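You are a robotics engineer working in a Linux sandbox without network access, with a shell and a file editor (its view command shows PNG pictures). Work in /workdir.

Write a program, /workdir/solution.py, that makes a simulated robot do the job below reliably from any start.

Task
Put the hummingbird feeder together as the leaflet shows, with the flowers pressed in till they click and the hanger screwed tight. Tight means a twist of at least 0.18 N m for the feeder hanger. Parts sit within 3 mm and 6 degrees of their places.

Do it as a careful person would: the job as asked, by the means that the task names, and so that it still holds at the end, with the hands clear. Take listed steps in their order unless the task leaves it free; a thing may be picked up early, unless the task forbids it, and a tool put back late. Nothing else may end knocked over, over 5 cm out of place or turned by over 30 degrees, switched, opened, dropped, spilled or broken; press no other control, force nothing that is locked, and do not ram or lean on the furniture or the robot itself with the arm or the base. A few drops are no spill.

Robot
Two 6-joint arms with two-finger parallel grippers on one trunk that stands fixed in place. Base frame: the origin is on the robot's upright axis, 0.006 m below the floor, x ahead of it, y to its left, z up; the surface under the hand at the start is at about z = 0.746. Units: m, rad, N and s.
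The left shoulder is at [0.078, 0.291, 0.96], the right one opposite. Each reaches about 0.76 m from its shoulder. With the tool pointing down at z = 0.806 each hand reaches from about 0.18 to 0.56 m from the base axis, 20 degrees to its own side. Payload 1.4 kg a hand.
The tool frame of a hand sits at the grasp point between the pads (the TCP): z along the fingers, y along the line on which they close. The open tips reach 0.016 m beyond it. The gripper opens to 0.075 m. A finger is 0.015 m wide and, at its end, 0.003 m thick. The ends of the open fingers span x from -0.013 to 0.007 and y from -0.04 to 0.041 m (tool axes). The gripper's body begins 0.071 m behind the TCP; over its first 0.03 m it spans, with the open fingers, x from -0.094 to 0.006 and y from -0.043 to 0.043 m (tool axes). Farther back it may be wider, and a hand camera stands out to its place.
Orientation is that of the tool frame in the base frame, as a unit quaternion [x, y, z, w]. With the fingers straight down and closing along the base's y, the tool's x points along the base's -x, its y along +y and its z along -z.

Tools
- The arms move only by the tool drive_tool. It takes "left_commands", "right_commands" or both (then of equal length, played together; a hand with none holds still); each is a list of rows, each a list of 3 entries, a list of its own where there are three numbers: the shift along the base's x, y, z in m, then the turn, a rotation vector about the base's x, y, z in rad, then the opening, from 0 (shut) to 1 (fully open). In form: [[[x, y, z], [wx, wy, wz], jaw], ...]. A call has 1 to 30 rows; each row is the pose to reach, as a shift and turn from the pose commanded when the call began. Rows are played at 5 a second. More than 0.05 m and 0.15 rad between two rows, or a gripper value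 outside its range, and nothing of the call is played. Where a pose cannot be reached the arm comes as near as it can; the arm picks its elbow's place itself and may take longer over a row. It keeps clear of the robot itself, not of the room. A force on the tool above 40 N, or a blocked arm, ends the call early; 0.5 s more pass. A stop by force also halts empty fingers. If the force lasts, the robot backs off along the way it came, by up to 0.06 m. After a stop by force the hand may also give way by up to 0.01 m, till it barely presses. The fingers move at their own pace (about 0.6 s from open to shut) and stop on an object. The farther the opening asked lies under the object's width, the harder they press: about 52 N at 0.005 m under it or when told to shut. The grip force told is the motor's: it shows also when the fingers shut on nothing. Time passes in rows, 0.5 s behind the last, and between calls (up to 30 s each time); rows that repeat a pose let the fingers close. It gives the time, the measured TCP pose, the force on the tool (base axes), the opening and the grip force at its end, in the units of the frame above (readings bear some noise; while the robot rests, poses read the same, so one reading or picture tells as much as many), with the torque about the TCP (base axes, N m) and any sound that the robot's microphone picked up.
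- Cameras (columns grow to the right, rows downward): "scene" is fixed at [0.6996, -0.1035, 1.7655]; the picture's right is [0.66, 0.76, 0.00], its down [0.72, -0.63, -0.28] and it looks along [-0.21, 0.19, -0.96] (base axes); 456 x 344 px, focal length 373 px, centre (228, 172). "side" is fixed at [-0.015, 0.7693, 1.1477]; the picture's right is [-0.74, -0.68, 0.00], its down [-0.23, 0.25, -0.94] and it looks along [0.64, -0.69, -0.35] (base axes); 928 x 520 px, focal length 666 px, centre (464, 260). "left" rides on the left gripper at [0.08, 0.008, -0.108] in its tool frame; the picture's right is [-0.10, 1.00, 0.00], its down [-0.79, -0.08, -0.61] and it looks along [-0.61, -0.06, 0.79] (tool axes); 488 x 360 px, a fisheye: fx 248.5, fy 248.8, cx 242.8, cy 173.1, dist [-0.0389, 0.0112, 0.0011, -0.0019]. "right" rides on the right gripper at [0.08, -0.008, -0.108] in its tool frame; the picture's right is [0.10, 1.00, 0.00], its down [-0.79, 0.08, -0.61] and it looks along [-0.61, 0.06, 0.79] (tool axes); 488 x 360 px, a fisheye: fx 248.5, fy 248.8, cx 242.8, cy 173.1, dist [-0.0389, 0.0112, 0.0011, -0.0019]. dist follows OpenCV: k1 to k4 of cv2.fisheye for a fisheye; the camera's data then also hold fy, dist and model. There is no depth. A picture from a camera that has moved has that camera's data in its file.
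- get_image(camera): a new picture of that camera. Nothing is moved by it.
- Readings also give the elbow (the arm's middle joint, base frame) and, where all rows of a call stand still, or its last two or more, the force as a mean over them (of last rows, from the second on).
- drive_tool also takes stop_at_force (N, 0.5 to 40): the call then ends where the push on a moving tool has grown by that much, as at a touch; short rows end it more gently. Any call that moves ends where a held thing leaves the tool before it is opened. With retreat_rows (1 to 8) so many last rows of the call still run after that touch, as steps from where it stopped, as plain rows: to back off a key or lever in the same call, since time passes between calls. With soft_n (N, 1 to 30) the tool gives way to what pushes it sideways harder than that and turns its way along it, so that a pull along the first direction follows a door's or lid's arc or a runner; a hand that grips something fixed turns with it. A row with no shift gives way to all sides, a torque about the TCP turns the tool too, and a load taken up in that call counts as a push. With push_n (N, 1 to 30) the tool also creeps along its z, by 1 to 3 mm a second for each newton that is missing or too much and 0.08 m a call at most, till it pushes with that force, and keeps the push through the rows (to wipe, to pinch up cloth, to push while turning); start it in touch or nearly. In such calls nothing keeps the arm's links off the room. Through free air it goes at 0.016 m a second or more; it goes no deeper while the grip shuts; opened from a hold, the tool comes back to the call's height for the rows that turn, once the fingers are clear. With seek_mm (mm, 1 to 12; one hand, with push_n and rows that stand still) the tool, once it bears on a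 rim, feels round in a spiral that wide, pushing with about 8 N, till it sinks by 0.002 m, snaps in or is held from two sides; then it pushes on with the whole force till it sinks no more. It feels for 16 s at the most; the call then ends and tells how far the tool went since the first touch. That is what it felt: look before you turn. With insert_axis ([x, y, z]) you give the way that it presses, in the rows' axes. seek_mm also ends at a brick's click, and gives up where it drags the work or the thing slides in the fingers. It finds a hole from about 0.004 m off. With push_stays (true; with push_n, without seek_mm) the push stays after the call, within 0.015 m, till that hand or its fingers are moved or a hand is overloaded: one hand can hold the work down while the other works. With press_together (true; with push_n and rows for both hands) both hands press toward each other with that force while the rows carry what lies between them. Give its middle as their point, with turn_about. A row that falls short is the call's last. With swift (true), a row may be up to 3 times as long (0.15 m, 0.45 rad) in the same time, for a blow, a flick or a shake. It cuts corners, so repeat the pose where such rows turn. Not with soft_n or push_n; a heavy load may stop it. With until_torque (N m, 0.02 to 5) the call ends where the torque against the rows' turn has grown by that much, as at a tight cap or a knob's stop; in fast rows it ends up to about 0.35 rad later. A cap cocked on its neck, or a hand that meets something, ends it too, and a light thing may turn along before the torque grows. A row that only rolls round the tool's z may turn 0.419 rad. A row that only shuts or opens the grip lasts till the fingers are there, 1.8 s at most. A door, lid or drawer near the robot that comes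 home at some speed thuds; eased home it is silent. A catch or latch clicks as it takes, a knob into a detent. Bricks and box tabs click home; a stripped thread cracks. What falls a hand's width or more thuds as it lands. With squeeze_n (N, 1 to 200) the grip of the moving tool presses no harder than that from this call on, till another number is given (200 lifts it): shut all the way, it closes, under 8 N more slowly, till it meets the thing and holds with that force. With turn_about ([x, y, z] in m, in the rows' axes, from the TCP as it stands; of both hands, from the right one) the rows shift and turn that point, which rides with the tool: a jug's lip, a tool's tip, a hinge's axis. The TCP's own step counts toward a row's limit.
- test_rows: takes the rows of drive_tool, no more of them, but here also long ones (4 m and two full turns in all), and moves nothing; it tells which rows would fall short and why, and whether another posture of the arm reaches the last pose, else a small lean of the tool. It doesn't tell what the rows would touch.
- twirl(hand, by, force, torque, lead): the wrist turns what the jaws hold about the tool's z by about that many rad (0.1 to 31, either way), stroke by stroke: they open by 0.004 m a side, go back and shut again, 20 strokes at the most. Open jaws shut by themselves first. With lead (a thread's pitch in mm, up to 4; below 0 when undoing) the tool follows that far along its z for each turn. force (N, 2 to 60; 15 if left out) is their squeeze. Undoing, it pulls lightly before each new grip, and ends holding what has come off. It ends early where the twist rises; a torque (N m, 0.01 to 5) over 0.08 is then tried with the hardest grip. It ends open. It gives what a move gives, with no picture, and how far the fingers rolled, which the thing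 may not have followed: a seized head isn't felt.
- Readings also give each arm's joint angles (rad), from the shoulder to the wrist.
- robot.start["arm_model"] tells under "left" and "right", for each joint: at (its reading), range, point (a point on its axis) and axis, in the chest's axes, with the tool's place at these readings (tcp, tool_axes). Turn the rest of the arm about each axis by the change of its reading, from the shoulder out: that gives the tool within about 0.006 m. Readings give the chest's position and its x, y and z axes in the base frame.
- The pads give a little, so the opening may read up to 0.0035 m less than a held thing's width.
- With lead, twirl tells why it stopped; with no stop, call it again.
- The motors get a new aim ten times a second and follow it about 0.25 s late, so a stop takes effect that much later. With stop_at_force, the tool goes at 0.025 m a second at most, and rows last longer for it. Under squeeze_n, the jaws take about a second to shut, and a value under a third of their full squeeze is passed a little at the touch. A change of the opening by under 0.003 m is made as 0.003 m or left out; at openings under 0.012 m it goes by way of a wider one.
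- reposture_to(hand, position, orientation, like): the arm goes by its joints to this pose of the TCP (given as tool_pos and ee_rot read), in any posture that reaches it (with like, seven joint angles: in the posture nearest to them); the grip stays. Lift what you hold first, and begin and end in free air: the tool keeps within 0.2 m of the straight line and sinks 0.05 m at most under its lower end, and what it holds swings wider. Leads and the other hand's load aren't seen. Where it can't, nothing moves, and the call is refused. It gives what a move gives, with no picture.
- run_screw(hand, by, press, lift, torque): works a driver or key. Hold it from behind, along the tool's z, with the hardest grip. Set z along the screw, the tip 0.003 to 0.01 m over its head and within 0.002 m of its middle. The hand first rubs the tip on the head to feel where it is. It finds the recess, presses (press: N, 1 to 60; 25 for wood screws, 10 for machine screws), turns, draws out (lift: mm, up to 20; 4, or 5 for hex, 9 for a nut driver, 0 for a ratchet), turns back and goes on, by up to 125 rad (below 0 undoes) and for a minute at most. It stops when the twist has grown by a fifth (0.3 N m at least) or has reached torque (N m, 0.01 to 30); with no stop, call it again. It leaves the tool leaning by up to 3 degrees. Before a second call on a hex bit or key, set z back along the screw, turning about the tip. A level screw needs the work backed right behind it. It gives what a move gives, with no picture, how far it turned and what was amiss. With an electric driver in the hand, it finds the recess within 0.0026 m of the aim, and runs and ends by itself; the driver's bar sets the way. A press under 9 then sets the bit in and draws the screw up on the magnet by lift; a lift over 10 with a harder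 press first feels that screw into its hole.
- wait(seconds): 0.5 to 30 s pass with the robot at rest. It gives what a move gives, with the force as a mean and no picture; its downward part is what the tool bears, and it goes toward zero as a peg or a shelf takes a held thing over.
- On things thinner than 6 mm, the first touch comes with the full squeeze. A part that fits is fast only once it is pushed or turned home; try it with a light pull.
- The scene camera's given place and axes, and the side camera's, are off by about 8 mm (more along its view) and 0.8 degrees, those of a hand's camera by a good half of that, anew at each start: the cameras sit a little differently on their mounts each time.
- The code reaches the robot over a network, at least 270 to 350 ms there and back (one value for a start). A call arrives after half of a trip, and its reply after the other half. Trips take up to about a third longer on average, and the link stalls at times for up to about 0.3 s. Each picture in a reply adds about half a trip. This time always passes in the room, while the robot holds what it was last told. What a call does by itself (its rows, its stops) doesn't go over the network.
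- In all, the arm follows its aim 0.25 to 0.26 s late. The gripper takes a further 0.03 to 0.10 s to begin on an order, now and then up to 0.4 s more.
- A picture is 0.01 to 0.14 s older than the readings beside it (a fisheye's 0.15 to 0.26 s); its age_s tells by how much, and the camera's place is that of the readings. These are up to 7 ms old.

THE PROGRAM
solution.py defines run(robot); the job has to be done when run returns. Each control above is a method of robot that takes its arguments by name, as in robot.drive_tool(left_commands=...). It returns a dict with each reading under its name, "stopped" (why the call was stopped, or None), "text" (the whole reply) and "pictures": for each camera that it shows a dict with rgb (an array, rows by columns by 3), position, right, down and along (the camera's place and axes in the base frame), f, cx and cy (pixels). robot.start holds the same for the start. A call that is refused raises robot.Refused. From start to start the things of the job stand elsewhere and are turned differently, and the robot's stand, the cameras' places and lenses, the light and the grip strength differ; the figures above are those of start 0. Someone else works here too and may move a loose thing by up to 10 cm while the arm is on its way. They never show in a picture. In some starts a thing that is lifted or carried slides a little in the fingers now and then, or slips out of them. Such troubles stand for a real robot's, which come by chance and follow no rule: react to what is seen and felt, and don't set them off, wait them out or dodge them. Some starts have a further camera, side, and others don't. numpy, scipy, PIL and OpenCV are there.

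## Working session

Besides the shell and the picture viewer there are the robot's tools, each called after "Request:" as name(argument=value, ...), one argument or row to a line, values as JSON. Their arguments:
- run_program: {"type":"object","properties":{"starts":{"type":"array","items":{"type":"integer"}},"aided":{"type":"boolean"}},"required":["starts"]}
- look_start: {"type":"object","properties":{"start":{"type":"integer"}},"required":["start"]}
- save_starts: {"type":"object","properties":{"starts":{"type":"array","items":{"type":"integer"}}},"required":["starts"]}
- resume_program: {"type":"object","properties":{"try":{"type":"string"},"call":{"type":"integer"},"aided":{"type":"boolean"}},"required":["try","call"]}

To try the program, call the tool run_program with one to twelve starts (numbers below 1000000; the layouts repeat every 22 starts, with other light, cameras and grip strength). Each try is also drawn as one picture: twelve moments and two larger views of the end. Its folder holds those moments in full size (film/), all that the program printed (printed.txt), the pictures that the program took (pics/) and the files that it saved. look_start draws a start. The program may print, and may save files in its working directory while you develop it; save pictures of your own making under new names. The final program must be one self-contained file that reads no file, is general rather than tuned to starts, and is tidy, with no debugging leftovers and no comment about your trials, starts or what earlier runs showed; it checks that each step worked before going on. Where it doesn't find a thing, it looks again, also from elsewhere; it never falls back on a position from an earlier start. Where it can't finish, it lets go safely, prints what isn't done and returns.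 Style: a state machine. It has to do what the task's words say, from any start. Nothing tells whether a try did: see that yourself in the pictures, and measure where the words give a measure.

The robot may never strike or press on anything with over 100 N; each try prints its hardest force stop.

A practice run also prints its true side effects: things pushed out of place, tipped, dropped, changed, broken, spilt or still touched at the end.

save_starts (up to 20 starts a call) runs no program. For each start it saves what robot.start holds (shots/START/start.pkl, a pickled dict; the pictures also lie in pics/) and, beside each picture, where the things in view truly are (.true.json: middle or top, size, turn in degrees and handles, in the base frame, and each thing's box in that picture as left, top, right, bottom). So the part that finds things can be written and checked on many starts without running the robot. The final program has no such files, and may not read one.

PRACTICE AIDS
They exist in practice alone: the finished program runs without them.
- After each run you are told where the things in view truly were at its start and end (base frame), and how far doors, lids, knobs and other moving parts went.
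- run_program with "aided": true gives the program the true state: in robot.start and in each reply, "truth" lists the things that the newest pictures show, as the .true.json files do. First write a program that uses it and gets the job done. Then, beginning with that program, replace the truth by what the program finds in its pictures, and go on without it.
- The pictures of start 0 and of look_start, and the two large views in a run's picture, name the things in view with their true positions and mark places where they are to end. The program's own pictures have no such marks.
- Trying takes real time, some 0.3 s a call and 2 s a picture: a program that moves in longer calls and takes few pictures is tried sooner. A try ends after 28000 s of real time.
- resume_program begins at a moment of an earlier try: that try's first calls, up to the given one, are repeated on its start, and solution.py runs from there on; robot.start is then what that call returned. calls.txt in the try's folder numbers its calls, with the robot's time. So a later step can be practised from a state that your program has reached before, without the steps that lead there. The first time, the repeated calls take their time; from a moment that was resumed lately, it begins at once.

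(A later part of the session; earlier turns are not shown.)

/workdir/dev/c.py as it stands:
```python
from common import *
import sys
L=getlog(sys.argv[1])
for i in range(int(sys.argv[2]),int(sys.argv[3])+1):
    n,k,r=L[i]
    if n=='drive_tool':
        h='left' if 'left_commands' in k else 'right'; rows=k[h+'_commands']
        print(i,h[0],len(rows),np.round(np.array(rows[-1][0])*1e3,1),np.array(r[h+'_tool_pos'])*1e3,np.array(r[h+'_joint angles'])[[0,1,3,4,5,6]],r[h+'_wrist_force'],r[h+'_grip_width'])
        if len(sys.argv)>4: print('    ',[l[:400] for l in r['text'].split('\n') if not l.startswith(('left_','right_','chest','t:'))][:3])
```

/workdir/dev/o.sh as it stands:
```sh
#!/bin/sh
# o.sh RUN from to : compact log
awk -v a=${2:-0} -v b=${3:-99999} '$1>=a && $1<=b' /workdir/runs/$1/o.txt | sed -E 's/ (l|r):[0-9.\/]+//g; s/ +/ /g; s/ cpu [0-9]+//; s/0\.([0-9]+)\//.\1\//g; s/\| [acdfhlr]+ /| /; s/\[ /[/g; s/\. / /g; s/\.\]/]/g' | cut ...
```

```bash
cd /workdir/dev; ./o.sh 036_start5037 322 375; python3 c.py 036_start5037 350 371 1
```

```text
322 look d79 r81 c66 H76 f84 f68 | [335 -271 807] t1 e[5 3 -0] T0
322 == CARRY hanger t 594
322 goal r [294 -60 826] y136 p0 t0 r0 g20 c0.9 INSERT
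322 == INSERT hanger t 594
324 scout right d85 c95 a77 H64 f91 f78 f68 f77 | miss [295 -58 882] t0 e[3 3 -1] T1
326 look d87 c96 a78 H57 f91 f79 f61 f78 | [294 -58 864] t0 e[3 3 -1] T1
328 look d86 c97 a83 H58 f80 f80 f75 f68 | [294 -59 863] t0 e[3 3 -1] T1
330 push 0 dev [0.3 0.6 0.7] F [-1 0 -1] M 0.03
331 push 0 dev [0.8 0.1 -0.1] F [-1 -0 -0] M -0.03
331 == SCREW hanger t 611
332 push 9 dev [-1.1 0.4 -2.2] F [-0 -0 8] M 0.01
333 push 9 dev [-1.4 -0.9 -1.9] F [-1 -0 7] M 0.0
334 push 9 dev [-2.3 -0.5 -1.8] F [0 0 8] M 0.03
335 push 9 dev [-2.5 -0.1 -1.8] F [-1 1 5] M 0.02
336 push 0 dev [-1.4 -0.2 -0.9] F [-0 1 -2] M 0.01
338 push 0 dev [0.6 0.6 1.4] F [0 -1 0] M 0.0
339 look d87 c96 a85 H70 f90 f81 f77 f67 | [294 -62 849] t1 e[3 2 -2] T0
339 == SCREW hanger t 631
345 shut [26.1] 51.0
346 push 9 dev [-0.5 0.5 0.1] F [1 0 8] M 0.0
347 push 9 dev [0.1 -0.2 -0.7] F [1 1 10] M 0.01
348 push 9 dev [0.0 -0.3 -0.5] F [0 1 5] M 0.03
349 push 9 dev [-0.1 -0.4 -0.6] F [1 0 9] M 0.05
350 push 0 dev [-0.7 1.0 0.5] F [0 1 0] M -0.01
352 push 0 dev [0.4 -0.2 0.2] F [-0 1 -0] M 0.0
353 look d85 c95 a88 H72 f86 f82 f79 f67 | [295 -62 849] t1 e[4 2 -2] T0
353 == SCREW hanger t 660
356 shut [26.1] 51.0
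357 push 9 dev [-1.2 0.4 -0.3] F [1 1 8] M -0.03
358 push 9 dev [-0.3 -0.5 -0.6] F [1 1 8] M 0.04
359 push 9 dev [-0.7 0.3 -0.4] F [-0 -1 6] M 0.03
360 push 9 dev [-0.9 -0.2 -0.5] F [1 1 8] M 0.0
361 push 0 dev [-0.8 0.8 0.4] F [-0 -0 0] M 0.04
363 push 0 dev [-0.5 0.8 0.2] F [-0 0 -1] M -0.03
364 look d84 c96 a87 H72 f85 f82 f78 f70 | [294 -62 849] t0 e[3 2 -1] T0
364 == SCREW hanger t 686
367 shut [26.1] 50.9
368 !! SETBACK screw the right hand has fallen short
368 == RECOVER hanger t 694
369 push 0 dev [0.3 -0.5 -0.2] F [1 0 22] M 0.02
370 !! SETBACK recover stopped in row 1 (right hand): the force on the tool passed its limit 
370 == RECOVER hanger t 697
371 push 0 dev [-1.6 -0.4 -0.9] F [1 1 1] M -0.03
375 scout right l77 d87 r72 c93 a82 H66 f74 f83 f78 f71 | miss [292 -64 849] t0 e[4 4 -1] T0
375 == SEARCH hanger t 706
375 known h[292 -64 849] t0 e[4 4 -1] T0
375 == CHOOSE hanger t 706
350 r 4 [ 8.5 14.4 17.3] [292.8 -55.8 834.5] [0.698 0.353 2.005 0.74  1.611 1.525] [0.5, 1.3, 0.1] 0.0261
     ["right joints allow a turn about the tool's z of: [0.524, -3.84]"]
351 r 1 [0. 0. 0.] [293.6 -56.9 834.3] [0.695 0.354 2.005 0.738 1.611 1.524] [0.5, 0.5, -1.0] 0.0441
     ["right joints allow a turn about the tool's z of: [0.524, -3.84]"]
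352 r 27 [-4.8  2.2  4.6] [290.  -56.1 838.6] [ 0.963  0.365  1.984  0.75   1.611 -1.356] [-0.2, 0.6, -0.2] 0.0441
     ["right joints allow a turn about the tool's z of: [3.665, -0.524]"]
354 r 2 [-0.1  0.2  0.4] [289.7 -55.8 838.6] [ 0.965  0.365  1.984  0.75   1.611 -1.356] [0.4, 1.1, 0.2] 0.0441
     ["right joints allow a turn about the tool's z of: [3.665, -0.524]"]
355 r 3 [0. 0. 0.] [289.8 -55.7 839.5] [ 0.967  0.361  1.984  0.75   1.614 -1.356] [0.1, -0.8, -0.7] 0.0265
     ["right joints allow a turn about the tool's z of: [3.665, -0.524]"]
356 r 2 [0. 0. 0.] [289.7 -55.6 839.5] [ 0.967  0.361  1.984  0.75   1.614 -1.356] [-0.3, -0.5, -0.6] 0.0261
     ["right joints allow a turn about the tool's z of: [3.665, -0.524]"]
357 r 4 [-14.1  -7.1 -17.8] [288.1 -55.2 838.4] [ 0.967  0.363  1.988  0.747  1.607 -1.356] [1.1, 0.6, 8.5] 0.0261
     ["right joints allow a turn about the tool's z of: [3.665, -0.698]"]
358 r 10 [ 6.5  3.1 -4.1] [288.7 -55.2 835.5] [ 0.892  0.485  1.81   0.812  1.616 -0.386] [0.7, 0.9, 7.9] 0.0261
     ["right joints allow a turn about the tool's z of: [2.443, -1.745]"]
359 r 10 [ 7.2 -3.5  0.5] [290.8 -55.6 833.3] [0.77  0.478 1.822 0.803 1.618 0.545] [-0.4, -0.9, 6.1] 0.0261
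     ["right joints allow a turn about the tool's z of: [1.396, -2.793]"]
360 r 10 [-3.4 -9.7 -1.3] [292.6 -57.6 833. ] [0.695 0.356 2.009 0.737 1.609 1.52 ] [0.7, 0.9, 8.3] 0.0261
     ["right joints allow a turn about the tool's z of: [0.524, -3.84]"]
361 r 4 [ 8.6 14.4 17.3] [292.7 -56.6 833.9] [0.695 0.354 2.007 0.737 1.606 1.524] [-0.1, -0.1, 0.1] 0.0261
     ["right joints allow a turn about the tool's z of: [0.349, -3.84]"]
362 r 1 [0. 0. 0.] [292.8 -56.5 833.8] [0.695 0.354 2.009 0.737 1.606 1.524] [0.0, 0.6, -0.3] 0.0441
     ["right joints allow a turn about the tool's z of: [0.349, -3.84]"]
363 r 27 [-4.6  1.9  4.5] [289.4 -55.9 838.1] [ 0.965  0.367  1.984  0.75   1.613 -1.351] [-0.4, 0.1, -0.7] 0.0441
     ["right joints allow a turn about the tool's z of: [3.665, -0.698]"]
365 r 2 [-1.   1.1  0.3] [289.1 -56.2 838.6] [ 0.967  0.363  1.988  0.749  1.614 -1.351] [-1.2, 0.1, 0.0] 0.0441
     ["right joints allow a turn about the tool's z of: [3.665, -0.698]"]
366 r 3 [0. 0. 0.] [288.5 -55.  839.5] [ 0.97   0.361  1.986  0.75   1.614 -1.351] [0.7, -0.3, 0.5] 0.0265
     ["right joints allow a turn about the tool's z of: [3.665, -0.698]"]
367 r 2 [0. 0. 0.] [288.7 -55.3 839.5] [ 0.97   0.361  1.986  0.75   1.614 -1.353] [-0.3, -0.2, 0.2] 0.0261
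     ["right joints allow a turn about the tool's z of: [3.665, -0.698]"]
368 r 4 [-45.5 -24.7 -50.7] [284.2 -55.9 835.3] [ 0.972  0.363  2.     0.742  1.599 -1.353] [1.9, 0.5, 22.8] 0.0261
     ["right hand out of reach, approached as far as the arm can: row 4 (row 4: the arm would meet the robot's body; short by 0.003 m and 0.017 rad)", "right joints allow a turn about the tool's z of: [3.665, 0.0]"]
369 r 4 [-0.6 -1.2 -0.1] [284.4 -56.4 835.1] [ 0.97   0.363  2.     0.742  1.597 -1.356] [0.7, 0.0, 22.5] 0.0261
     ["right joints allow a turn about the tool's z of: [3.665, 0.0]"]
370 r 1 [0. 0. 0.] [282.7 -58.1 828.5] [ 0.969  0.382  2.002  0.738  1.592 -1.356] [0.1, 0.6, 1.8] 0.0402
     ["right joints allow a turn about the tool's z of: [3.665, -0.524]", 'stops so far: 1, the hardest at 70 N', 'stopped in row 1 (right hand): the force on the tool passed its limit at 70 N (the readings are from after the stop); the commanded pose is now the measured one']
371 r 4 [-0.6 -1.2 -0.1] [281.  -58.5 827.6] [ 0.969  0.38   2.009  0.735  1.585 -1.358] [0.7, -0.3, 1.2] 0.0402
     ["right joints allow a turn about the tool's z of: [3.665, -0.524]", 'stops so far: 1, the hardest at 70 N']
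```

```bash
cd /workdir; cat src/h_rig.py
```

```text
# ---------------------------------------------------------------------------
# Moving and looking
# ---------------------------------------------------------------------------
FULL_OPENING = 75 * MM
GENTLE_SQUEEZE, FULL_SQUEEZE = 22, 200


class Setback(Exception):
    """A step did not work."""


class Servo:
    """Turns wanted joint readings into rows, allowing for the joints' friction and softness."""

    SLACK = np.array([2.0, 6.5, 2.5, 4.5, 4.0, 4.0]) * 1e-3      # rad by which a joint trails
    GIVE = 1 / np.array([80, 80, 80, 10, 10, 10])                # rad for each N m
    WEIGHTS = np.repeat([1, 0.2], 3)                             # of a miss in place and of one in angle

    def __init__(self, arm):
        self.arm, self.kinematics = arm, arm.kinematics
        self.opening, self.trim = FULL_OPENING, np.zeros(6)
        self.restart()

    def restart(self):
        """Takes the measured pose as the commanded one, till the next few moves tell better."""
        self.moves = 0
        self.command, self.aim = self.arm.reading, self.kinematics.solve(self.arm.reading)[0]
        self.lag, self.push = np.zeros(6), 0.0

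    def commands(self, path, push):
        """The poses to command for a path, none farther from the last than a row can go."""
        commands = [self.command]
        for joints, self.push in zip(path, np.linspace(self.push, push, len(path) + 1)[1:]):
            self.lag = np.clip(self.lag + 2 * (joints - self.aim), -self.SLACK, self.SLACK)
            self.aim, last = joints, commands[-1]
            strain = -self.push * self.GIVE * self.kinematics.jacobian(joints)[2]
            step = step_to(last, self.kinematics.chain(joints + self.lag + self.trim + strain)[0])
            count = int(max(norm(step[:3]) / 0.048, norm(step[3:]) / 0.145)) + 1
            commands += [moved(last, step * (i + 1) / count) for i in range(count)]
        return commands[1:]

    def rows(self, commands):
        steps, self.command = [step_to(self.command, command) for command in commands], commands[-1]
        jaw = float(np.clip(self.opening / FULL_OPENING, 0, 1))
        return [[step[:3].tolist(), step[3:].tolist(), jaw] for step in steps]

    def correct(self):
        """Learns from where a move through free air has ended."""
        self.moves += 1
        miss = step_to(self.kinematics.chain(self.aim)[0], self.arm.reading)
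        if self.moves <= 3:
            self.command = moved(self.command, miss / (self.moves + 0.5))
        else:
            rows = self.WEIGHTS[:, None] * self.kinematics.jacobian(self.aim)
            turns = np.linalg.pinv(rows, 0.025) @ (self.WEIGHTS * miss)      # none along a stretched arm
            self.trim = np.clip(self.trim - turns * min(0.25, 0.004 / np.abs(turns).max()), -0.04, 0.04)


class Rig:
    """Drives the arms and takes pictures, and keeps the world up to date."""

    def __init__(self, robot):
        self.robot, self.world = robot, World(robot.start)
        self.servos = {arm: Servo(arm) for arm in self.world.arms.values()}
        self.sounds = []

    def call(self, control, **arguments):
        try:
            reply = getattr(self.robot, control)(**arguments)
        except self.robot.Refused as refusal:
            raise Setback(f"{control} was refused: {refusal}") from refusal
        if control != "get_image":
            self.world.read(reply)
        if reply.get("heard"):
            self.sounds.append(str(reply["heard"]))
        return reply

    def picture(self, camera):
        picture = Picture(camera, self.call("get_image", camera=camera)["pictures"][camera])
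        if camera in HANDS:
            arm = self.world.arms[camera]
            arm.reading = picture.given @ inv(arm.given_mount)
        self.world.aim(picture)
        return picture

    def look(self, arm, *loose):
        """Learns from a hand's picture; the parts named may have shifted a little."""
        world, picture = self.world, self.picture(arm.name)
        fits = world.see(picture)
        for part in (part for part in loose if part in fits and not fits[part].good):
            held = part.holder is arm
            shift = spread_of([4, 1.5, 4], [4, 15, 8], arm.tool[:3, :3]) if held else spread_of([6, 6, 1], [1, 1, 6])
            fit = world.match(picture, part, shift)
            if fit.good:
                world.loosen(part, shift)
                world.accept(part, fit)
                fits[part] = fit
        return fits

    def scout(self, camera):
        return Scout(self.world, self.picture(camera)).update()

    def drive(self, arm, commands, **options):
        reply = self.call("drive_tool", **{arm.name + "_commands": self.servos[arm].rows(commands)}, **options)
        if reply["stopped"] or "out of reach" in reply["text"]:
            self.servos[arm].restart()
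            raise Setback(reply["stopped"] or f"the {arm.name} hand has fallen short")
        return reply

    def follow(self, arm, path, push=0.0, free=True):
        """Drives through joint readings, a row for each, while the downward push (N) changes evenly."""
        commands = self.servos[arm].commands(path, push)
        for i in range(0, len(commands), 30):
            self.drive(arm, commands[i:i + 30])
        if free and norm(arm.force) < 4:
            self.servos[arm].correct()
        elif free and self.held_up(arm) > 8 * MM:
            raise Setback(f"the {arm.name} hand has come down on something")

    def held_up(self, arm):
        """How far something beneath the hand keeps it above its aim."""
        return (arm.force[2] > 3) * step_to(arm.kinematics.chain(self.servos[arm].aim)[0], arm.reading)[2]

    def bear_down(self, arm, push):
        self.follow(arm, [self.servos[arm].aim] * 4, push, free=False)

    def open(self, arm, opening):
        self.servos[arm].opening = min(opening, FULL_OPENING)
        for _ in range(3):
            self.drive(arm, [self.servos[arm].command])
            if abs(arm.width - self.servos[arm].opening) < 2 * MM:
                break

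    def shut(self, arm):
        """Shuts the fingers gently, and then firmly."""
        self.servos[arm].opening = 0.0
        for _ in range(3):
            reply = self.drive(arm, [self.servos[arm].command] * 3, squeeze_n=GENTLE_SQUEEZE)
            if reply[arm.name + "_grasp_force"] > 0.6 * GENTLE_SQUEEZE:
                break
        self.drive(arm, [self.servos[arm].command] * 2, squeeze_n=FULL_SQUEEZE)

    def glide(self, arm, tool, pace=0.008, **options):
        """Goes straight to a true pose, by at most the pace in a row."""
        kinematics = arm.kinematics
        origin = kinematics.chain(self.servos[arm].aim)[0]
        step = step_to(origin, arm.reading_for(tool))
        count = int(1.5 * max(norm(step[:3]) / pace, norm(step[3:]) / 0.1)) + 2
        shares = (1 - np.cos(np.linspace(0, np.pi, count + 1)[1:])) / 2
        return self.follow(arm, kinematics.solve(np.array([moved(origin, step * s) for s in shares]))[0], **options)

    def settle(self, arm, tool, tolerance=1.0 * MM, tries=5):
        """Glides to a pose and corrects the place till it is within the tolerance (twice that in height)."""
        for _ in range(tries):
            self.glide(arm, tool, 0.005)
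            if norm(step_to(arm.tool, tool)[:3] * [1, 1, 0.5]) < tolerance:
                break

    def feel_in(self, arm, tool):
        """Lowers a part past the rim that it meets at this pose; if it catches, it circles under a light push."""
        centre = moved(tool, -EZ * 2.2 * MM)
        self.glide(arm, moved(tool, -EZ * 5 * MM), 0.003, free=False)
        for radius in (0, 4, -5, 6, -7, 8, None):
            miss = step_to(tool, arm.tool)[:3]
            if miss[2] < -3.5 * MM or radius is None:
                return miss[2] < -3.5 * MM
            centre = moved(centre, np.clip(-0.5 * miss, -2 * MM, 2 * MM) * [1, 1, 0])
            shifts = [*circle(abs(radius), 0, 10 if radius else 2)[::-1 if radius < 0 else 1], np.zeros(3)]
            self.follow(arm, [arm.joints_for(moved(centre, shift)) for shift in shifts], 2.3, free=False)

    def load_points(self, arm):
        """Points on the gripper and on what it carries, in the tool frame."""
        points = [gripper_at(round(width, 3)).points for width in {arm.width, max(arm.width, self.servos[arm].opening)}]
        for part in self.world.parts:
            if part.rides_on(arm):
                points.append(apply(inv(arm.tool) @ self.world.pose(part), [np.zeros(3), *part.shape.points]))
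        return np.vstack(points)

    def headroom(self, arm, tool):
        """How far the gripper and its load would be over what lies beneath them."""
        return Relief(self.world, 0).clearance(tool[None], self.load_points(arm))[0]

    def raised(self, arm, tool, height):
        """Joint readings for the tool lifted to that height, drawn in or tipped up as needed."""
        ahead = rot(EZ * arm.kinematics.bearing(tool[:3, 3]))
        rise = max(height - tool[2, 3], 0)
        stretch = max(arm.kinematics.distance(tool[:3, 3]) - 0.6, 0)
        tool = moved(tool, -ahead[:, 0] * min(stretch, 2 * rise))
        changes = sorted(((inward, tip) for inward in np.arange(-0.06, 0.2, 0.02) for tip in np.arange(0, 1.2, 0.15)),
                         key=lambda c: abs(c[0]) + 0.15 * c[1])
        joints, room = arm.posture(np.array([moved(tool, np.r_[EZ * rise - inward * ahead[:, 0], -tip * ahead[:, 1]])
                                             for inward, tip in changes]))
        return joints[(room > min(0.03, rise)).argmax()]

    def route(self, arm, tool):
        """Joint readings along the lowest clear way, up, across and down, to a true pose."""
        goal, room = arm.posture(tool)
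        if room < -0.06:
            raise Setback(f"the {arm.name} arm cannot reach there")
        tight, roomy, points = Relief(self.world, 1.5 * MM), Relief(self.world, 14 * MM), self.load_points(arm)
        ends = tight.clearance(np.array([arm.tool, tool]), points)
        for order, height in product(range(3), min(arm.tool[2, 3], tool[2, 3]) + np.arange(0, 0.3, 0.02)):
            up, down = self.raised(arm, arm.tool, height), self.raised(arm, tool, height)
            corners = [arm.joints, up, (up, np.r_[up[0], down[1:]], np.r_[down[0], up[1:]])[order], down, goal]
            joints = [arm.joints]
            for a, b in zip(corners, corners[1:]):
                steps = np.array([arm.kinematics.jacobian(q) @ (b - a) for q in np.linspace(a, b, 4)])
                count = max(norm(steps[:, :3], axis=1).max() / 0.035, norm(steps[:, 3:], axis=1).max() / 0.125)
                joints += list(np.linspace(a, b, 4 * int(count + 0.9) + 1)[1:])
            tools = np.array([arm.stand @ arm.kinematics.chain(q + arm.errors[Arm.OFFSET])[0] for q in joints])
            away = np.array([norm(tools[:, :2, 3] - end[:2, 3], axis=1)
                             + 0.05 * norm(tools[:, :3, :3] - end[:3, :3], axis=(1, 2)) for end in tools[[0, -1]]])
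            ends = np.minimum(ends, tight.clearance(tools[[0, -1]], points))
            wanted = np.minimum(0.025, (ends[:, None] - 3 * MM + 0.2 * away).min(0))
            if ((tight.clearance(tools, points) > wanted).all()
                    and (roomy.clearance(tools[away.min(0) > 0.09], points) > 0).all()):
                return joints[4:-1:4] + joints[-2:-1] + [arm.joints_for(tool)] * 2
        raise Setback(f"no clear way for the {arm.name} arm")

    def travel(self, arm, tool):
        """Brings the other arm out of the way, and this one to a true pose."""
        self.park(self.world.arms[OTHER[arm.name]])
        self.follow(arm, self.route(arm, tool))

    def rise(self, arm, by):
        """Goes straight up, as far as the arm can go of this distance."""
        heights = np.arange(by, 0, -0.005)
        room = arm.posture(np.array([moved(arm.tool, EZ * height) for height in heights]))[1]
        self.glide(arm, moved(arm.tool, EZ * heights[(room > -0.04).argmax() if room.max() > -0.04 else -1]))

    def draw_out(self, arm):
        """If the load reaches under the platform, takes it out sideways by the shortest way."""
        points = self.load_points(arm)
        if under_platform(apply(arm.tool, points)).any():
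            tools = np.array([moved(arm.tool, shift) for far in range(10, 130, 10) for shift in circle(far, 0, 8)])
            clear = Relief(self.world, 4 * MM).clearance(tools, points) > 0
            if not clear.any():
                raise Setback("no way out from under the platform")
            self.glide(arm, tools[clear.argmax()])

    def park(self, arm):
        """Folds the arm, turned as far outward as the wall allows."""
        tools = [pose(arm.kinematics.base + rot(EZ * bearing) @ [0.2, 0, 0.07], tool_axes(bearing, 22 * DEG))
                 for bearing in np.array([36, 24, 12, 0]) * DEG * arm.side]
        if all(norm((tool - arm.tool)[:3, 3]) > 0.04 for tool in tools):
            clear = (tool for tool in tools if all((at - tool[:3, 3]) @ way > 0.15 for at, way in self.world.walls()))
            self.follow(arm, self.route(arm, next(clear, tools[-1])))

    def view(self, place, arms, distance=0.2, swing=0.0):
        """Points a hand camera at a place from about this distance, and scouts its picture."""
        relief, views = Relief(self.world, 20 * MM), []
        for arm, far, side, rise in product(arms, (0, 0.04, 0.08, 0.14, 0.2), (0, -0.5, 0.5), range(25, 80, 9)):
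            bearing = arm.kinematics.bearing(place)
            yaw = bearing + swing + side
            eye = place - (distance + far) * tool_axes(yaw, (90 - rise) * DEG)[:, 2]
            axes = tool_axes(yaw, (67 - rise) * DEG)
            tool = pose(eye - axes @ arm.mount[:3, 3], axes)
            joints, room = arm.posture(tool)
            if room > 0.08 and joints[2] > 0.9 and arm.keeps_apart(tool) and tool[2, 3] > relief.table + 0.085:
                blind = PLATFORM.hides(eye, place + circle(20, 0, 8), 0).mean()
                cost = far / 0.04 + 2 * abs(side) + abs(rise - 52) / 12 + 3 * arm.kinematics.distance(place) + 9 * blind
                views.append((cost, arm, tool))
        for _, arm, tool in sorted(views, key=lambda view: view[0]):
            if relief.clearance(tool[None], self.load_points(arm))[0] > 0.04:
                if not any(part.holder is arm for part in self.world.parts):
                    self.servos[arm].opening = FULL_OPENING
                self.travel(arm, tool)
                return self.scout(arm.name)
        return None
```

```bash
cd /workdir; cat src/i_job.py
```

```text
# ---------------------------------------------------------------------------
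# The state machine
# ---------------------------------------------------------------------------
class State(Enum):
    SURVEY = "survey"            # find the large things and calibrate the arms on them
    SEARCH = "search"            # inspect unexplained colour; sweep the table for what is missing
    CHOOSE = "choose"            # take the leaflet's next step
    APPROACH = "approach"        # plan a grasp and look at the part from just above it
    RAKE = "rake"                # draw a part nearer that is too far away to grasp
    GRASP = "grasp"
    CARRY = "carry"              # to the feeder, or to a free spot for a better grasp
    SET_DOWN = "set_down"
    INSERT = "insert"            # over the rod, into a port or onto the stud
    VERIFY = "verify"            # see that the part sits in its place
    PRESS = "press"              # a flower, till it clicks
    SCREW = "screw"              # the hanger, by one stroke
    CHECK = "check"              # look the finished feeder over
    RECOVER = "recover"
    GIVE_UP = "give_up"
    DONE = "done"


# Heights (mm) over its seat: where a part's foot meets a rim on its way down, and where that way ends.
DESCENTS = {COVER: (58, 46, -1), FLOWER: (10.7, 4), GUARD: (27, 15, -1), HANGER: (11, 4)}
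# Places that together cover the table: arm, bearing (degrees, outward) and distance.
SWEEP = [(hand, *place) for hand in HANDS for place in
         ((-35, 0.3), (-35, 0.55), (-10, 0.62), (-5, 0.42), (15, 0.6), (10, 0.22), (35, 0.45), (70, 0.32))]
PROUD = 3.5 * MM                 # a flower or the hanger stands so high over its seat before it is driven home
TIGHT = 0.25                     # N m, with a margin over the 0.18 that is asked
MAX_SETBACKS, MAX_STEPS = 25, 500


class Job(Rig):
    """Each state is a method that does one step, checks it and returns the next state."""

    def __init__(self, robot):
        super().__init__(robot)
        self.arms = list(self.world.arms.values())
        self.arm, self.part = self.arms[0], None         # the arm at work, and the part that it works on
        self.pick = self.goal = None                     # the holds in which that is taken and let go
        self.planned, self.proper = None, True           # the pose that the pick is for; False: a mere pinch
        self.dish_place = None                           # where the dish is being moved to
        self.clues, self.inspected, self.swept = [], [], 0
        self.screwed, self.twists = 0.0, [0.0]           # how far the hanger has turned, and against what
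        self.setbacks = 0

    def run(self):
        state = State.SURVEY
        for _ in range(MAX_STEPS):
            if state is State.DONE:
                return
            try:
                state = getattr(self, state.value)()
            except Exception as setback:         # an unforeseen fault is met like any other setback
                print(f"{state.value}: {setback}")
                self.setbacks += 1
                state = State.RECOVER if self.setbacks < MAX_SETBACKS else State.GIVE_UP
        self.give_up()

    @property
    def dish(self):
        return self.world.one(DISH)

    @property
    def holding(self):
        return self.part in self.world.parts and self.part.holder is self.arm

    def jostled(self, shift, turn):
        """Allows for the feeder having slid (mm) and turned (degrees) under a touch."""
        self.world.loosen(self.dish, spread_of([shift, shift, 0], [0, 0, turn]))
        for cover in (part for part in self.world.all(COVER) if part.holder is self.dish):
            self.world.loosen(cover, spread_of([0.2, 0.2, 0], [0, 0, turn]))

    # -- finding the parts ---------------------------------------------------
    def survey(self):
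        world = self.world
        for camera in ("scene", *HANDS):
            if not world.all(RACK):
                self.scout(camera)
        for arm in sorted(self.arms, key=lambda arm: -arm.side * arm.tool[1, 3]):
            self.park(arm)
        self.clues = self.scout("scene").clues()
        for arm in self.arms:
            marks = [world.middle(part) for part in world.parts if part.shape in (DISH, COVER, RACK)]
            marks = sorted(marks, key=arm.kinematics.distance) or [np.array([0.45, 0.15 * arm.side, world.table])]
            for opening in (45 * MM, FULL_OPENING):
                self.open(arm, opening)
                world.see_fingers(self.picture(arm.name))
            for mark, distance, swing in zip((marks[:2] * 3), (0.32, 0.26, 0.22), (0, -0.3, 0.4)):
                scout = self.view(mark, [arm], distance, swing * arm.side)
                if scout:
                    world.see_fingers(scout.picture)
        return State.SEARCH

    def fresh(self, clues, inspected):
        """The clues that have not been inspected and that no known part accounts for."""
        small = [part for part in self.world.parts if part.shape.extent < 0.05]
        return [clue for clue in clues if all(norm((clue - place)[:2]) > 0.02 for place in inspected)
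                and all(norm((clue - self.world.middle(part))[:2]) > part.shape.extent + 6 * MM for part in small)]

    def inspect(self, clue):
        """Looks at a clue, and from other sides too while it stays hidden or unexplained."""
        self.inspected.append(clue)
        for scout in filter(None, (self.view(clue, self.arms, 0.19, swing) for swing in (0, 0.9, -0.9))):
            hidden = [clue] if self.world.screen(scout.picture, [])(clue[None])[0] else []
            if all(norm((other - clue)[:2]) > 0.05 for other in self.fresh(scout.clues() + hidden, [])):
                break

    def search(self):
        world = self.world
        self.clues = sorted(self.fresh(self.clues, self.inspected), key=lambda clue: norm(clue - self.arm.tool[:3, 3]))
        if self.clues and world.missing():
            self.inspect(self.clues[0])
            return State.SEARCH
        stuck = any(all(part.done for part in world.all(shape)) for shape in [RACK, DISH] + world.unfinished()[:1])
        if self.swept < len(SWEEP) * (2 if stuck else bool(world.missing() and self.part is None)):
            if self.swept % 8 == 0:
                for arm in self.arms:
                    self.park(arm)
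                self.clues, self.inspected = self.scout("scene").clues(), []
            hand, bearing, distance = SWEEP[self.swept % len(SWEEP)]
            arm, self.swept = world.arms[hand], self.swept + 1
            place = arm.kinematics.base + distance * rot(EZ * bearing * DEG * arm.side)[:, 0]
            scout = self.view(np.r_[place[:2], world.table], [arm], 0.28)
            self.clues += scout.clues() if scout else []
            world.fallen.update(shape for shape in world.missing() if shape in SEATS)
            return State.SEARCH
        if stuck:
            return State.GIVE_UP
        self.swept = 0
        return State.CHOOSE

    # -- choosing what to do -------------------------------------------------
    def choose(self):
        world = self.world
        if not world.unfinished():
            return State.CHECK
        self.clues = self.fresh(self.scout("scene").clues(), self.inspected)
        parts = [part for part in world.all(world.unfinished()[0]) if not part.done]
        if self.clues or not parts:
            return State.SEARCH
        self.part = min(parts, key=lambda part: (
            part.holder is None, len(part.failures) // 3, world.rests(part),
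            world.reach(world.middle(part)) + 0.1 * tilt_of(world.pose(part))))
        if self.part.holder is not None:
            return State.VERIFY
        unladen = world.rests(self.part) and not any(hanger.holder for hanger in world.all(HANGER))
        self.dish_place = self.better_dish_place() if unladen and len(self.dish.failures) < 4 else None
        if self.dish_place is not None:
            self.part = self.dish
        return State.APPROACH

    def better_dish_place(self):
        """A free place where the feeder is much easier to work on, or None."""
        world, relief = self.world, Relief(self.world, 1.5 * MM, self.dish)
        places = np.vstack([world.middle(self.dish)[:2], world.table_places()])
        room, reach = relief.room(places), world.reach(places)
        cost = over(reach, 0.39, 0.03) + over(0.31, reach, 0.03) + over(0.15, room, 0.035)
        cost += sum(over(0.27, (at[:2] - places) @ way[:2], 0.03) for at, way in world.walls())
        cost += over(norm(places - places[0], axis=1), 0.1, 0.3)
        cost[1:][room[1:] < 0.11] = np.inf
        for part in (part for part in world.parts if part.shape in SEATS and not part.done):
            ways = [over(arm.kinematics.distance(places), 0.42, 0.12) for arm in self.arms
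                    if arm.kinematics.distance(world.middle(part)) < 0.62]
            cost += np.min([np.full(len(places), 2.0)] + ways, 0)
            near = norm(places - world.middle(part)[:2], axis=1) < DISH.radius + part.shape.extent + 0.06
            cost += 4 * max(len(part.failures) - 1, 0) * near
        return places[cost.argmin()] if cost.min() < cost[0] - (3 if COVER in world.unfinished() else 6) else None

    def planner(self):
        """A planner for the part that knows the holds in which it can reach its goal."""
        world, shape = self.world, self.part.shape
        planner = Planner(world, self.part)
        if shape is DISH:
            planner.add_goals(planner.holds(DISH.resting(self.dish_place, world.table, 0)))
            return planner
        for holder, point in world.seats(shape):
            at = pose(apply(world.pose(holder), point) + EZ * PROUD)
            if shape is HANGER:          # upright, with room for a half turn clockwise
                for arm in self.arms:
                    yaws = arm.kinematics.bearing(at[:3, 3]) + np.array([90, 45, 0, -45, -90]) * DEG
                    holds = [hold for hold in planner.holds(at, yaws, [0.0]) if hold.arm is arm]
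                    planner.add_goals([holds[0].dearer(holds[2].cost)] if len(holds) == len(yaws) else [])
            else:                        # tipped forward, so that the camera sees under the part
                holds = planner.holds(at, pitches=np.arange(0, 46, 5) * DEG)
                solids, gap = world.solids([self.part]), apply(at, circle(7, DESCENTS[shape][0] + 3, 8))
                for hold in holds:
                    blind = hidden_by(solids, (hold.tool @ hold.arm.mount)[:3, 3], gap).any()
                    planner.add_goals([hold.dearer(((hold.pitch - 20 * DEG) / (18 * DEG))**2 + 3 * blind)])
        return planner

    # -- moving a part -------------------------------------------------------
    def approach(self):
        world, part, planner = self.world, self.part, self.planner()
        self.pick, self.proper = planner.best_pick(), True
        if part is not self.dish and (self.pick is None or self.pick.cost > 5):
            for rough in filter(None, (planner.best_haul(), planner.best_rake())):
                if self.pick is None or rough.cost < self.pick.cost - 1:
                    self.pick, self.proper = rough, False
        if self.pick is None:
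            raise Setback(f"no way to take up the {part.shape.name}")
        self.arm, self.planned = self.pick.arm, world.pose(part)
        self.servos[self.arm].opening = min(self.pick.opening + 14 * MM, FULL_OPENING)
        self.travel(self.arm, moved(self.pick.tool, EZ * HOVER))
        scout = self.scout(self.arm.name)
        if part in world.parts and scout.hides(part):
            raise Setback(f"the {part.shape.name} cannot be seen from here")
        if part not in world.parts or not scout.support(part):
            self.lose(part)
            raise Setback(f"the {part.shape.name} is not where it was")
        change = step_to(self.planned, world.pose(part))
        if (norm(change[:3]) > 6 * MM or angle_between(self.planned[:3, 2], world.pose(part)[:3, 2]) > 10 * DEG
                or not self.clear(self.grasp_pose(), self.pick.opening)):
            return State.APPROACH
        return State.RAKE if self.pick.grip is RAKE_GRIP else State.GRASP

    def clear(self, tool, opening):
        return Relief(self.world, 0, self.part).clearance(tool[None], gripper_at(opening).points)[0] > 0

    def lose(self, part):
        """Forgets a part's place, and has the search begin there."""
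        self.clues, self.inspected = [np.r_[self.world.middle(part)[:2], self.world.table + 0.015]], []
        if part.shape is not DISH:
            self.world.remove(part)
            self.world.fallen.add(part.shape)

    def grasp_pose(self, back=0.0):
        """The planned grasp, carried over to where the part is now seen, and drawn up in the fingers' plane."""
        now, lever = self.world.pose(self.part), EZ * self.pick.grip.height
        turn = turn_onto(self.planned[:3, 2], now[:3, 2])[2] if abs(now[2, 2]) < 0.7 and self.proper else 0.0
        tool = self.pick._replace(point=self.pick.point + apply(now, lever) - apply(self.planned, lever),
                                  yaw=self.pick.yaw + turn).tool
        return moved(tool, back * unit(EZ - tool[2, 1] * tool[:3, 1]))

    def rake(self):
        world, part, arm = self.world, self.part, self.arm
        self.servos[arm].opening = 0.0
        for height in (18 * MM, 9 * MM):
            self.settle(arm, moved(self.grasp_pose(), EZ * height), 2 * MM, 3)
            self.look(arm, part)
        tool, reach = self.grasp_pose(), world.reach(world.middle(part))
        way = -0.05 * rot(EZ * self.pick.yaw)[:, 0]
        self.glide(arm, tool, 0.003, free=False)
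        self.bear_down(arm, 1.2)
        self.glide(arm, moved(tool, way), 0.005, push=1.2, free=False)
        self.bear_down(arm, 0)
        self.rise(arm, HOVER)
        world.put_down(part, moved(world.pose(part), way), 8)
        if not self.scout(arm.name).support(part) or world.reach(world.middle(part)) > reach - 0.01:
            raise Setback(f"the {part.shape.name} has not slid along with the fingertips")
        return State.CHOOSE

    def grasp(self):
        world, part, arm = self.world, self.part, self.arm
        self.servos[arm].opening = self.pick.opening
        stops = ((40, 3), (24, 1.5), (12, 1.5), (0, 1.5)) if self.pick.roll else ((16, 2.5), (0, 1.2))
        for back, tolerance in np.multiply(stops, MM):
            for _ in range(3):
                self.settle(arm, self.grasp_pose(back), tolerance, 4)
                seen = self.look(arm, part)[part].support > 0.4
                miss = step_to(arm.tool, self.grasp_pose(back))[:3]
                if not seen or norm(miss) < 2 * tolerance:
                    break
            if not seen or norm(miss) > 3 * tolerance:
                raise Setback(f"the {part.shape.name} is not between the fingers")
        self.shut(arm)
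        if not self.grips(part.shape):
            raise Setback(f"the fingers missed the {part.shape.name}")
        self.take(part)
        self.rise(arm, 0.03)
        self.draw_out(arm)
        self.look(arm, part)
        self.goal = None
        return State.CARRY if self.proper else State.SET_DOWN

    def grips(self, shape):
        """Whether the fingers' opening fits this shape."""
        return 0.35 * GRIPS[shape].width < self.arm.width < GRIPS[shape].width + (3 if self.proper else 8) * MM

    def take(self, part):
        """The shut fingers have centred the part between them."""
        self.world.attach(part, self.arm)
        self.world.loosen(part, spread_of([0.8, 1.5, 0.8], [1.5, 1.5, 1.5], self.arm.tool[:3, :3]))
        if part.shape is FLOWER:
            part.spin_known = False
            self.world.loosen(part, spread_of([0] * 3, [2, 2, 10], self.world.pose(part)[:3, :3]))

    def carry(self):
        local = self.part.local
        slid = wrap(np.arctan2(-local[0, 2], -local[2, 2]) - self.pick.pitch + self.pick.tilt)
        held = self.pick._replace(pitch=self.pick.pitch + slid * (abs(slid) > 6 * DEG))
        self.goal, final = self.planner().best_release(held)
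        if self.goal is None:
            raise Setback(f"no place for the {self.part.shape.name} as it is held")
        return State.INSERT if final and self.part is not self.dish else State.SET_DOWN

    def plumb(self, hold):
        """The pose of the part in the hand when it has the hold's tilt and place."""
        at = hold.tool @ self.part.local
        at = pose(axes=rot(turn_onto(at[:3, 2], -tool_axes(hold.yaw, hold.tilt)[:, 2])) @ at[:3, :3])
        return moved(at, hold.point - at[:3, 2] * hold.grip.height)

    def watch(self):
        """Scouts from over the goal; the part in the hand may have slid on the way."""
        world, part, arm = self.world, self.part, self.arm
        world.loosen(part, spread_of([0.7, 0.3, 0.7], [1, 3, 1], arm.tool[:3, :3]))
        scout = self.scout(arm.name)
        if not scout.support(part):
            scout.fits.update(self.look(arm, part))
        if not self.grips(part.shape):
            raise Setback(f"the {part.shape.name} has left the fingers")
        return scout

    def set_down(self):
        world, part, arm = self.world, self.part, self.arm

        def lowest(at):              # of the load, and of the fingers once they have opened
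            return apply(at, np.vstack([self.load_points(arm), gripper_at(self.pick.opening).points]))[:, 2].min()

        def tool(height):
            at = self.plumb(hold) @ inv(part.local) if self.goal else hold.tool
            return moved(at, EZ * (world.table + height - lowest(at)))

        hold = self.goal or Planner(world, part).best_drop(
            self.pick, self.pick.point[2] - lowest(self.pick.tool) + 2 * MM, np.inf) or self.pick

        self.travel(arm, tool(0.03))
        self.watch()
        if self.headroom(arm, tool(0)) < -6 * MM:
            raise Setback("the place to set down is taken")
        for gap in (17 * MM, 6 * MM, 0):
            self.glide(arm, tool(gap), 0.004, free=False)
            if self.held_up(arm) > 5 * MM:
                break
        world.attach(part, None)
        self.open(arm, hold.opening)
        self.rise(arm, HOVER)
        at = world.pose(part)
        foot, fall = apply(at, part.shape.points), part.shape.rest_near(at) - tilt_of(at)
        world.put_down(part, turned(at, unit(cross(EZ, at[:3, 2])) * fall, foot[foot[:, 2].argmin()]), 4)
        if not self.scout(arm.name).support(part) and part in world.parts:
            self.view(world.middle(part), self.arms)
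        return State.CHOOSE

    # -- putting the feeder together -----------------------------------------
    def insert(self):
        world, part, arm, hold = self.world, self.part, self.arm, self.goal
        seat = min(world.seats(part.shape), key=lambda seat: norm(apply(world.pose(seat[0]), seat[1]) - hold.point))
        if part.shape is COVER:          # a port over a spoke, as in the leaflet
            spin = inv(world.pose(self.dish)) @ self.plumb(hold)
            hold = hold._replace(yaw=hold.yaw - wrap(np.arctan2(spin[1, 0], spin[0, 0]), 18 * DEG))
        *rims, end = DESCENTS[part.shape]
        top = rims[0] + 5

        def tool(height):
            place = apply(world.pose(seat[0]), seat[1]) + EZ * height * MM
            return pose(place, self.plumb(hold)[:3, :3]) @ inv(part.local)

        self.travel(arm, tool(top + 20))
        scout = self.watch()
        feeder = [thing for thing in world.parts if thing is self.dish or thing.rides_on(self.dish)]
        if seat[0] not in feeder or not any(map(scout.support, feeder)):
            raise Setback("the feeder is not where it was")
        if scout.fits[part].support < 0.35 and len(part.failures) < 4:
            raise Setback(f"the {part.shape.name} has slid in the fingers")
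        if norm((tool(0)[:3, 3] - hold.tool[:3, 3])[:2]) > 0.025:
            return State.CARRY
        for _ in range(4):
            for tries in (1, 2):
                self.settle(arm, tool(top), 1 * MM, tries)
                self.look(arm, part, self.dish)
            self.settle(arm, tool(top), 1 * MM, 3)
            if all(self.feel_in(arm, tool(rim)) for rim in rims):
                self.glide(arm, tool(end), free=False)
                if step_to(tool(end), arm.tool)[2] < 3.5 * MM:
                    break
            self.glide(arm, moved(arm.tool, EZ * step_to(arm.tool, tool(top + 4))[2]))
            self.jostled(3, 3)
            world.loosen(part, spread_of([0.7] * 3, [1, 3, 1], arm.tool[:3, :3]))
        else:
            raise Setback(f"the {part.shape.name} does not go in")
        self.jostled(3, 3)
        if part.shape is HANGER:
            self.screwed, self.twists = 0.0, [0.0]
            return State.SCREW
        world.put_in(part, seat, 1.5)
        self.open(arm, hold.opening)
        self.rise(arm, 0.025 if part.shape is FLOWER else HOVER)
        return State.VERIFY

    def seated(self, part, fits):
        """Whether the part has been seen in its place on the feeder."""
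        height = SEATS[part.shape] + (PORTS[0, 2] if part.shape is FLOWER else 0)
        return (part in fits and fits[part].good and tilt_of(part.local) < 5 * DEG
                and abs(part.local[2, 3] - height) < (4 if part.shape is HANGER and not part.done else 2.5) * MM)

    def verify(self):
        world, part = self.world, self.part
        fits = self.look(self.arm, self.dish)
        for swing in (0, 0.8):
            if not self.seated(part, fits):
                scout = self.view(world.middle(part), self.arms, 0.17, swing)
                fits = scout.fits if scout else fits
        if not self.seated(part, fits):
            self.lose(part)
            raise Setback(f"the {part.shape.name} is not in its place")
        part.done = part.shape in (COVER, GUARD) or part.clicked
        return State.CHOOSE if part.done else State.PRESS if part.shape is FLOWER else State.SCREW

    def press(self):
        world, flower = self.world, self.part
        holds = Planner(world, flower).holds(moved(world.pose(flower), EZ * PROUD), pitches=np.arange(15, 46, 5) * DEG)
        if not holds:
            raise Setback("no way to press the flower")
        hold = min(holds, key=lambda hold: hold.cost + hold.pitch
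                   + norm(step_to(hold.arm.tool, hold.tool) * [9, 9, 9, 1, 1, 1]))
        arm = self.arm = hold.arm

        def tool(height):            # the edge of the shut fingertips over the flower's middle
            top = apply(world.pose(flower), EZ * FLOWER.height) + EZ * height
            return pose(top, hold.tool[:3, :3]) @ pose(np.array([-6, 0, -16]) * MM)

        self.servos[arm].opening = 0.0
        self.travel(arm, tool(0.022))
        self.settle(arm, tool(8 * MM), 1.5 * MM)
        self.glide(arm, tool(-1 * MM), 0.003, free=False)
        for push in (7, 11, 15, 20, 25, 29):
            self.bear_down(arm, push)
            flower.clicked = "snap" in " ".join(self.sounds).split("pop")[-1]
            if flower.clicked:
                break
        self.bear_down(arm, 0)
        self.sounds.clear()
        self.rise(arm, 0.03)
        self.open(arm, 60 * MM)
        self.jostled(3, 4)
        world.loosen(flower, spread_of([0.3, 0.3, 1], [1, 1, 3]))
        flower.presses += 1
        if not self.seated(flower, self.look(arm, self.dish)):
            return State.VERIFY
        if not flower.clicked and flower.presses < 2:
            raise Setback("the flower has not clicked")
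        flower.done = True
        return State.CHOOSE

    def screw(self):
        world, hanger = self.world, self.part
        arm = self.arm = hanger.holder if self.holding else min(
            self.arms, key=lambda arm: arm.kinematics.distance(world.middle(self.dish)) - 0.1 * (arm is self.arm))
        bearing, seat = arm.kinematics.bearing(world.middle(self.dish)), (self.dish, EZ * SEATS[HANGER])

        def tool(angle):
            proud = max(3 * MM - self.screwed / (2 * np.pi) * MM, 0)
            point = apply(world.pose(self.dish), seat[1] + EZ * (proud + GRIPS[HANGER].height))
            return Hold(point, bearing + angle * DEG, 0.0, 0.0, GRIPS[HANGER]).tool

        def turn(start, end, push, offset=np.eye(4)):
            angles = np.linspace(start, end, int(abs(end - start) / 7) + 2)[1:]
            path = [arm.joints_for(tool(angle) @ offset) for angle in angles]
            self.follow(arm, path + path[-1:], push, free=False)

        if not self.holding:
            self.servos[arm].opening = 44 * MM
            if norm(step_to(arm.tool, tool(90)) * [1, 1, 1, 0.05, 0.05, 0.05]) > 0.015:
                self.travel(arm, moved(tool(90), EZ * 0.08))
                self.look(arm, self.dish)
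            self.settle(arm, tool(90), 1.5 * MM)
            self.shut(arm)
            if not self.grips(HANGER):
                raise Setback("the fingers missed the hanger")
        grip = inv(arm.tool) @ world.pose(hanger)
        offset = pose(-apply(grip, EZ * GRIPS[HANGER].height) * [1, 0, 0])
        world.put_in(hanger, seat, 1.5)

        # Once the thread has caught, a firm push keeps the dish from turning along.
        angle, push = 90, 9 if self.screwed < 2.5 * np.pi else 28 if self.screwed < 8.5 * np.pi else 33
        self.bear_down(arm, push)
        while angle > -90 and not hanger.done:
            step = min(60 if push < 20 else 30 if self.twists[-1] < TIGHT / 2 else 12, angle + 90)
            turn(angle, angle - step, push, offset)
            angle, self.screwed = angle - step, self.screwed + step * DEG
            self.twists.append(arm.moment[2])
            hanger.done = sum(twist > TIGHT for twist in self.twists[-4:]) >= 2
        self.bear_down(arm, 0)
        self.open(arm, 44 * MM)
        self.jostled(4, 10)
        self.dish.spin_known = False
        if hanger.done:
            self.rise(arm, 0.09)
            return State.CHOOSE
        if self.screwed > 16 * np.pi:
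            raise Setback("the hanger does not come tight")
        turn(angle, 90, 0)
        self.look(arm, self.dish)
        return State.SCREW

    def check(self):
        world = self.world
        unseen = [part for part in world.parts if part.done]
        for swing in (0, 0.9, -0.9):
            scout = self.view(world.middle(self.dish), self.arms, 0.22, swing) if unseen else None
            unseen = [part for part in unseen if not (scout and self.seated(part, scout.fits))]
        for part in unseen:
            part.done = part.clicked     # a flower that has clicked is in, unless its port is seen to be empty
        if world.unfinished():
            raise Setback(f"the {world.unfinished()[0].name} is not seen in its place")
        for arm in self.arms:
            self.park(arm)
        silent = sum(not flower.clicked for flower in world.all(FLOWER))
        print(f"Not done: no click was heard from {silent} of the flowers" if silent else "The feeder is put together.")
        return State.DONE

    # -- when things go wrong ------------------------------------------------
    def lift_clear(self):
        headroom = self.headroom(self.arm, self.arm.tool)
        if self.held_up(self.arm) > 3 * MM:
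            headroom = min(headroom, 0)
        if headroom < 0.02:
            self.rise(self.arm, min(0.03 - headroom, 0.1))

    def recover(self):
        world, part, arm = self.world, self.part, self.arm
        if part is None:
            return State.SURVEY
        part.failures.append(self.pick.tool if self.pick else arm.tool)
        self.jostled(2, 2)
        world.forget_spins(self.dish)
        self.bear_down(arm, 0)
        if self.holding and self.grips(part.shape):
            self.lift_clear()
            self.scout("scene")
            self.goal = None
            return State.SET_DOWN
        if self.holding:
            if part is self.dish:
                world.put_down(part, DISH.resting(world.middle(part), world.table, 0, rotvec(world.pose(part))[2]), 10)
            self.lose(part)
        self.open(arm, max(arm.width, GRIPS[part.shape].width + 12 * MM))
        self.lift_clear()
        if part in world.parts:
            scout = self.view(world.middle(part), self.arms, swing=0.5 * (-1)**len(part.failures))
            if scout and part.holder is None and not scout.support(part):
                self.lose(part)
        elif self.clues:
            scout = self.view(self.clues.pop(), [arm], 0.24)
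            self.clues = scout.clues() if scout else []
        return State.SEARCH

    def give_up(self):
        """Lowers what is held till it rests on something, lets go and clears the hands."""
        arm = self.arm
        try:
            if self.holding:
                self.glide(arm, moved(arm.tool, -EZ * max(self.headroom(arm, arm.tool), 0)), free=False)
                self.world.attach(self.part, None)
            self.open(arm, arm.width + 15 * MM)
            self.lift_clear()
            for arm in self.arms:
                self.park(arm)
        except Setback as setback:
            print(f"give_up: {setback}")
        print("Not done: " + ", ".join(shape.name for shape in self.world.unfinished()))
        return State.DONE


def run(robot):
    Job(robot).run()
```

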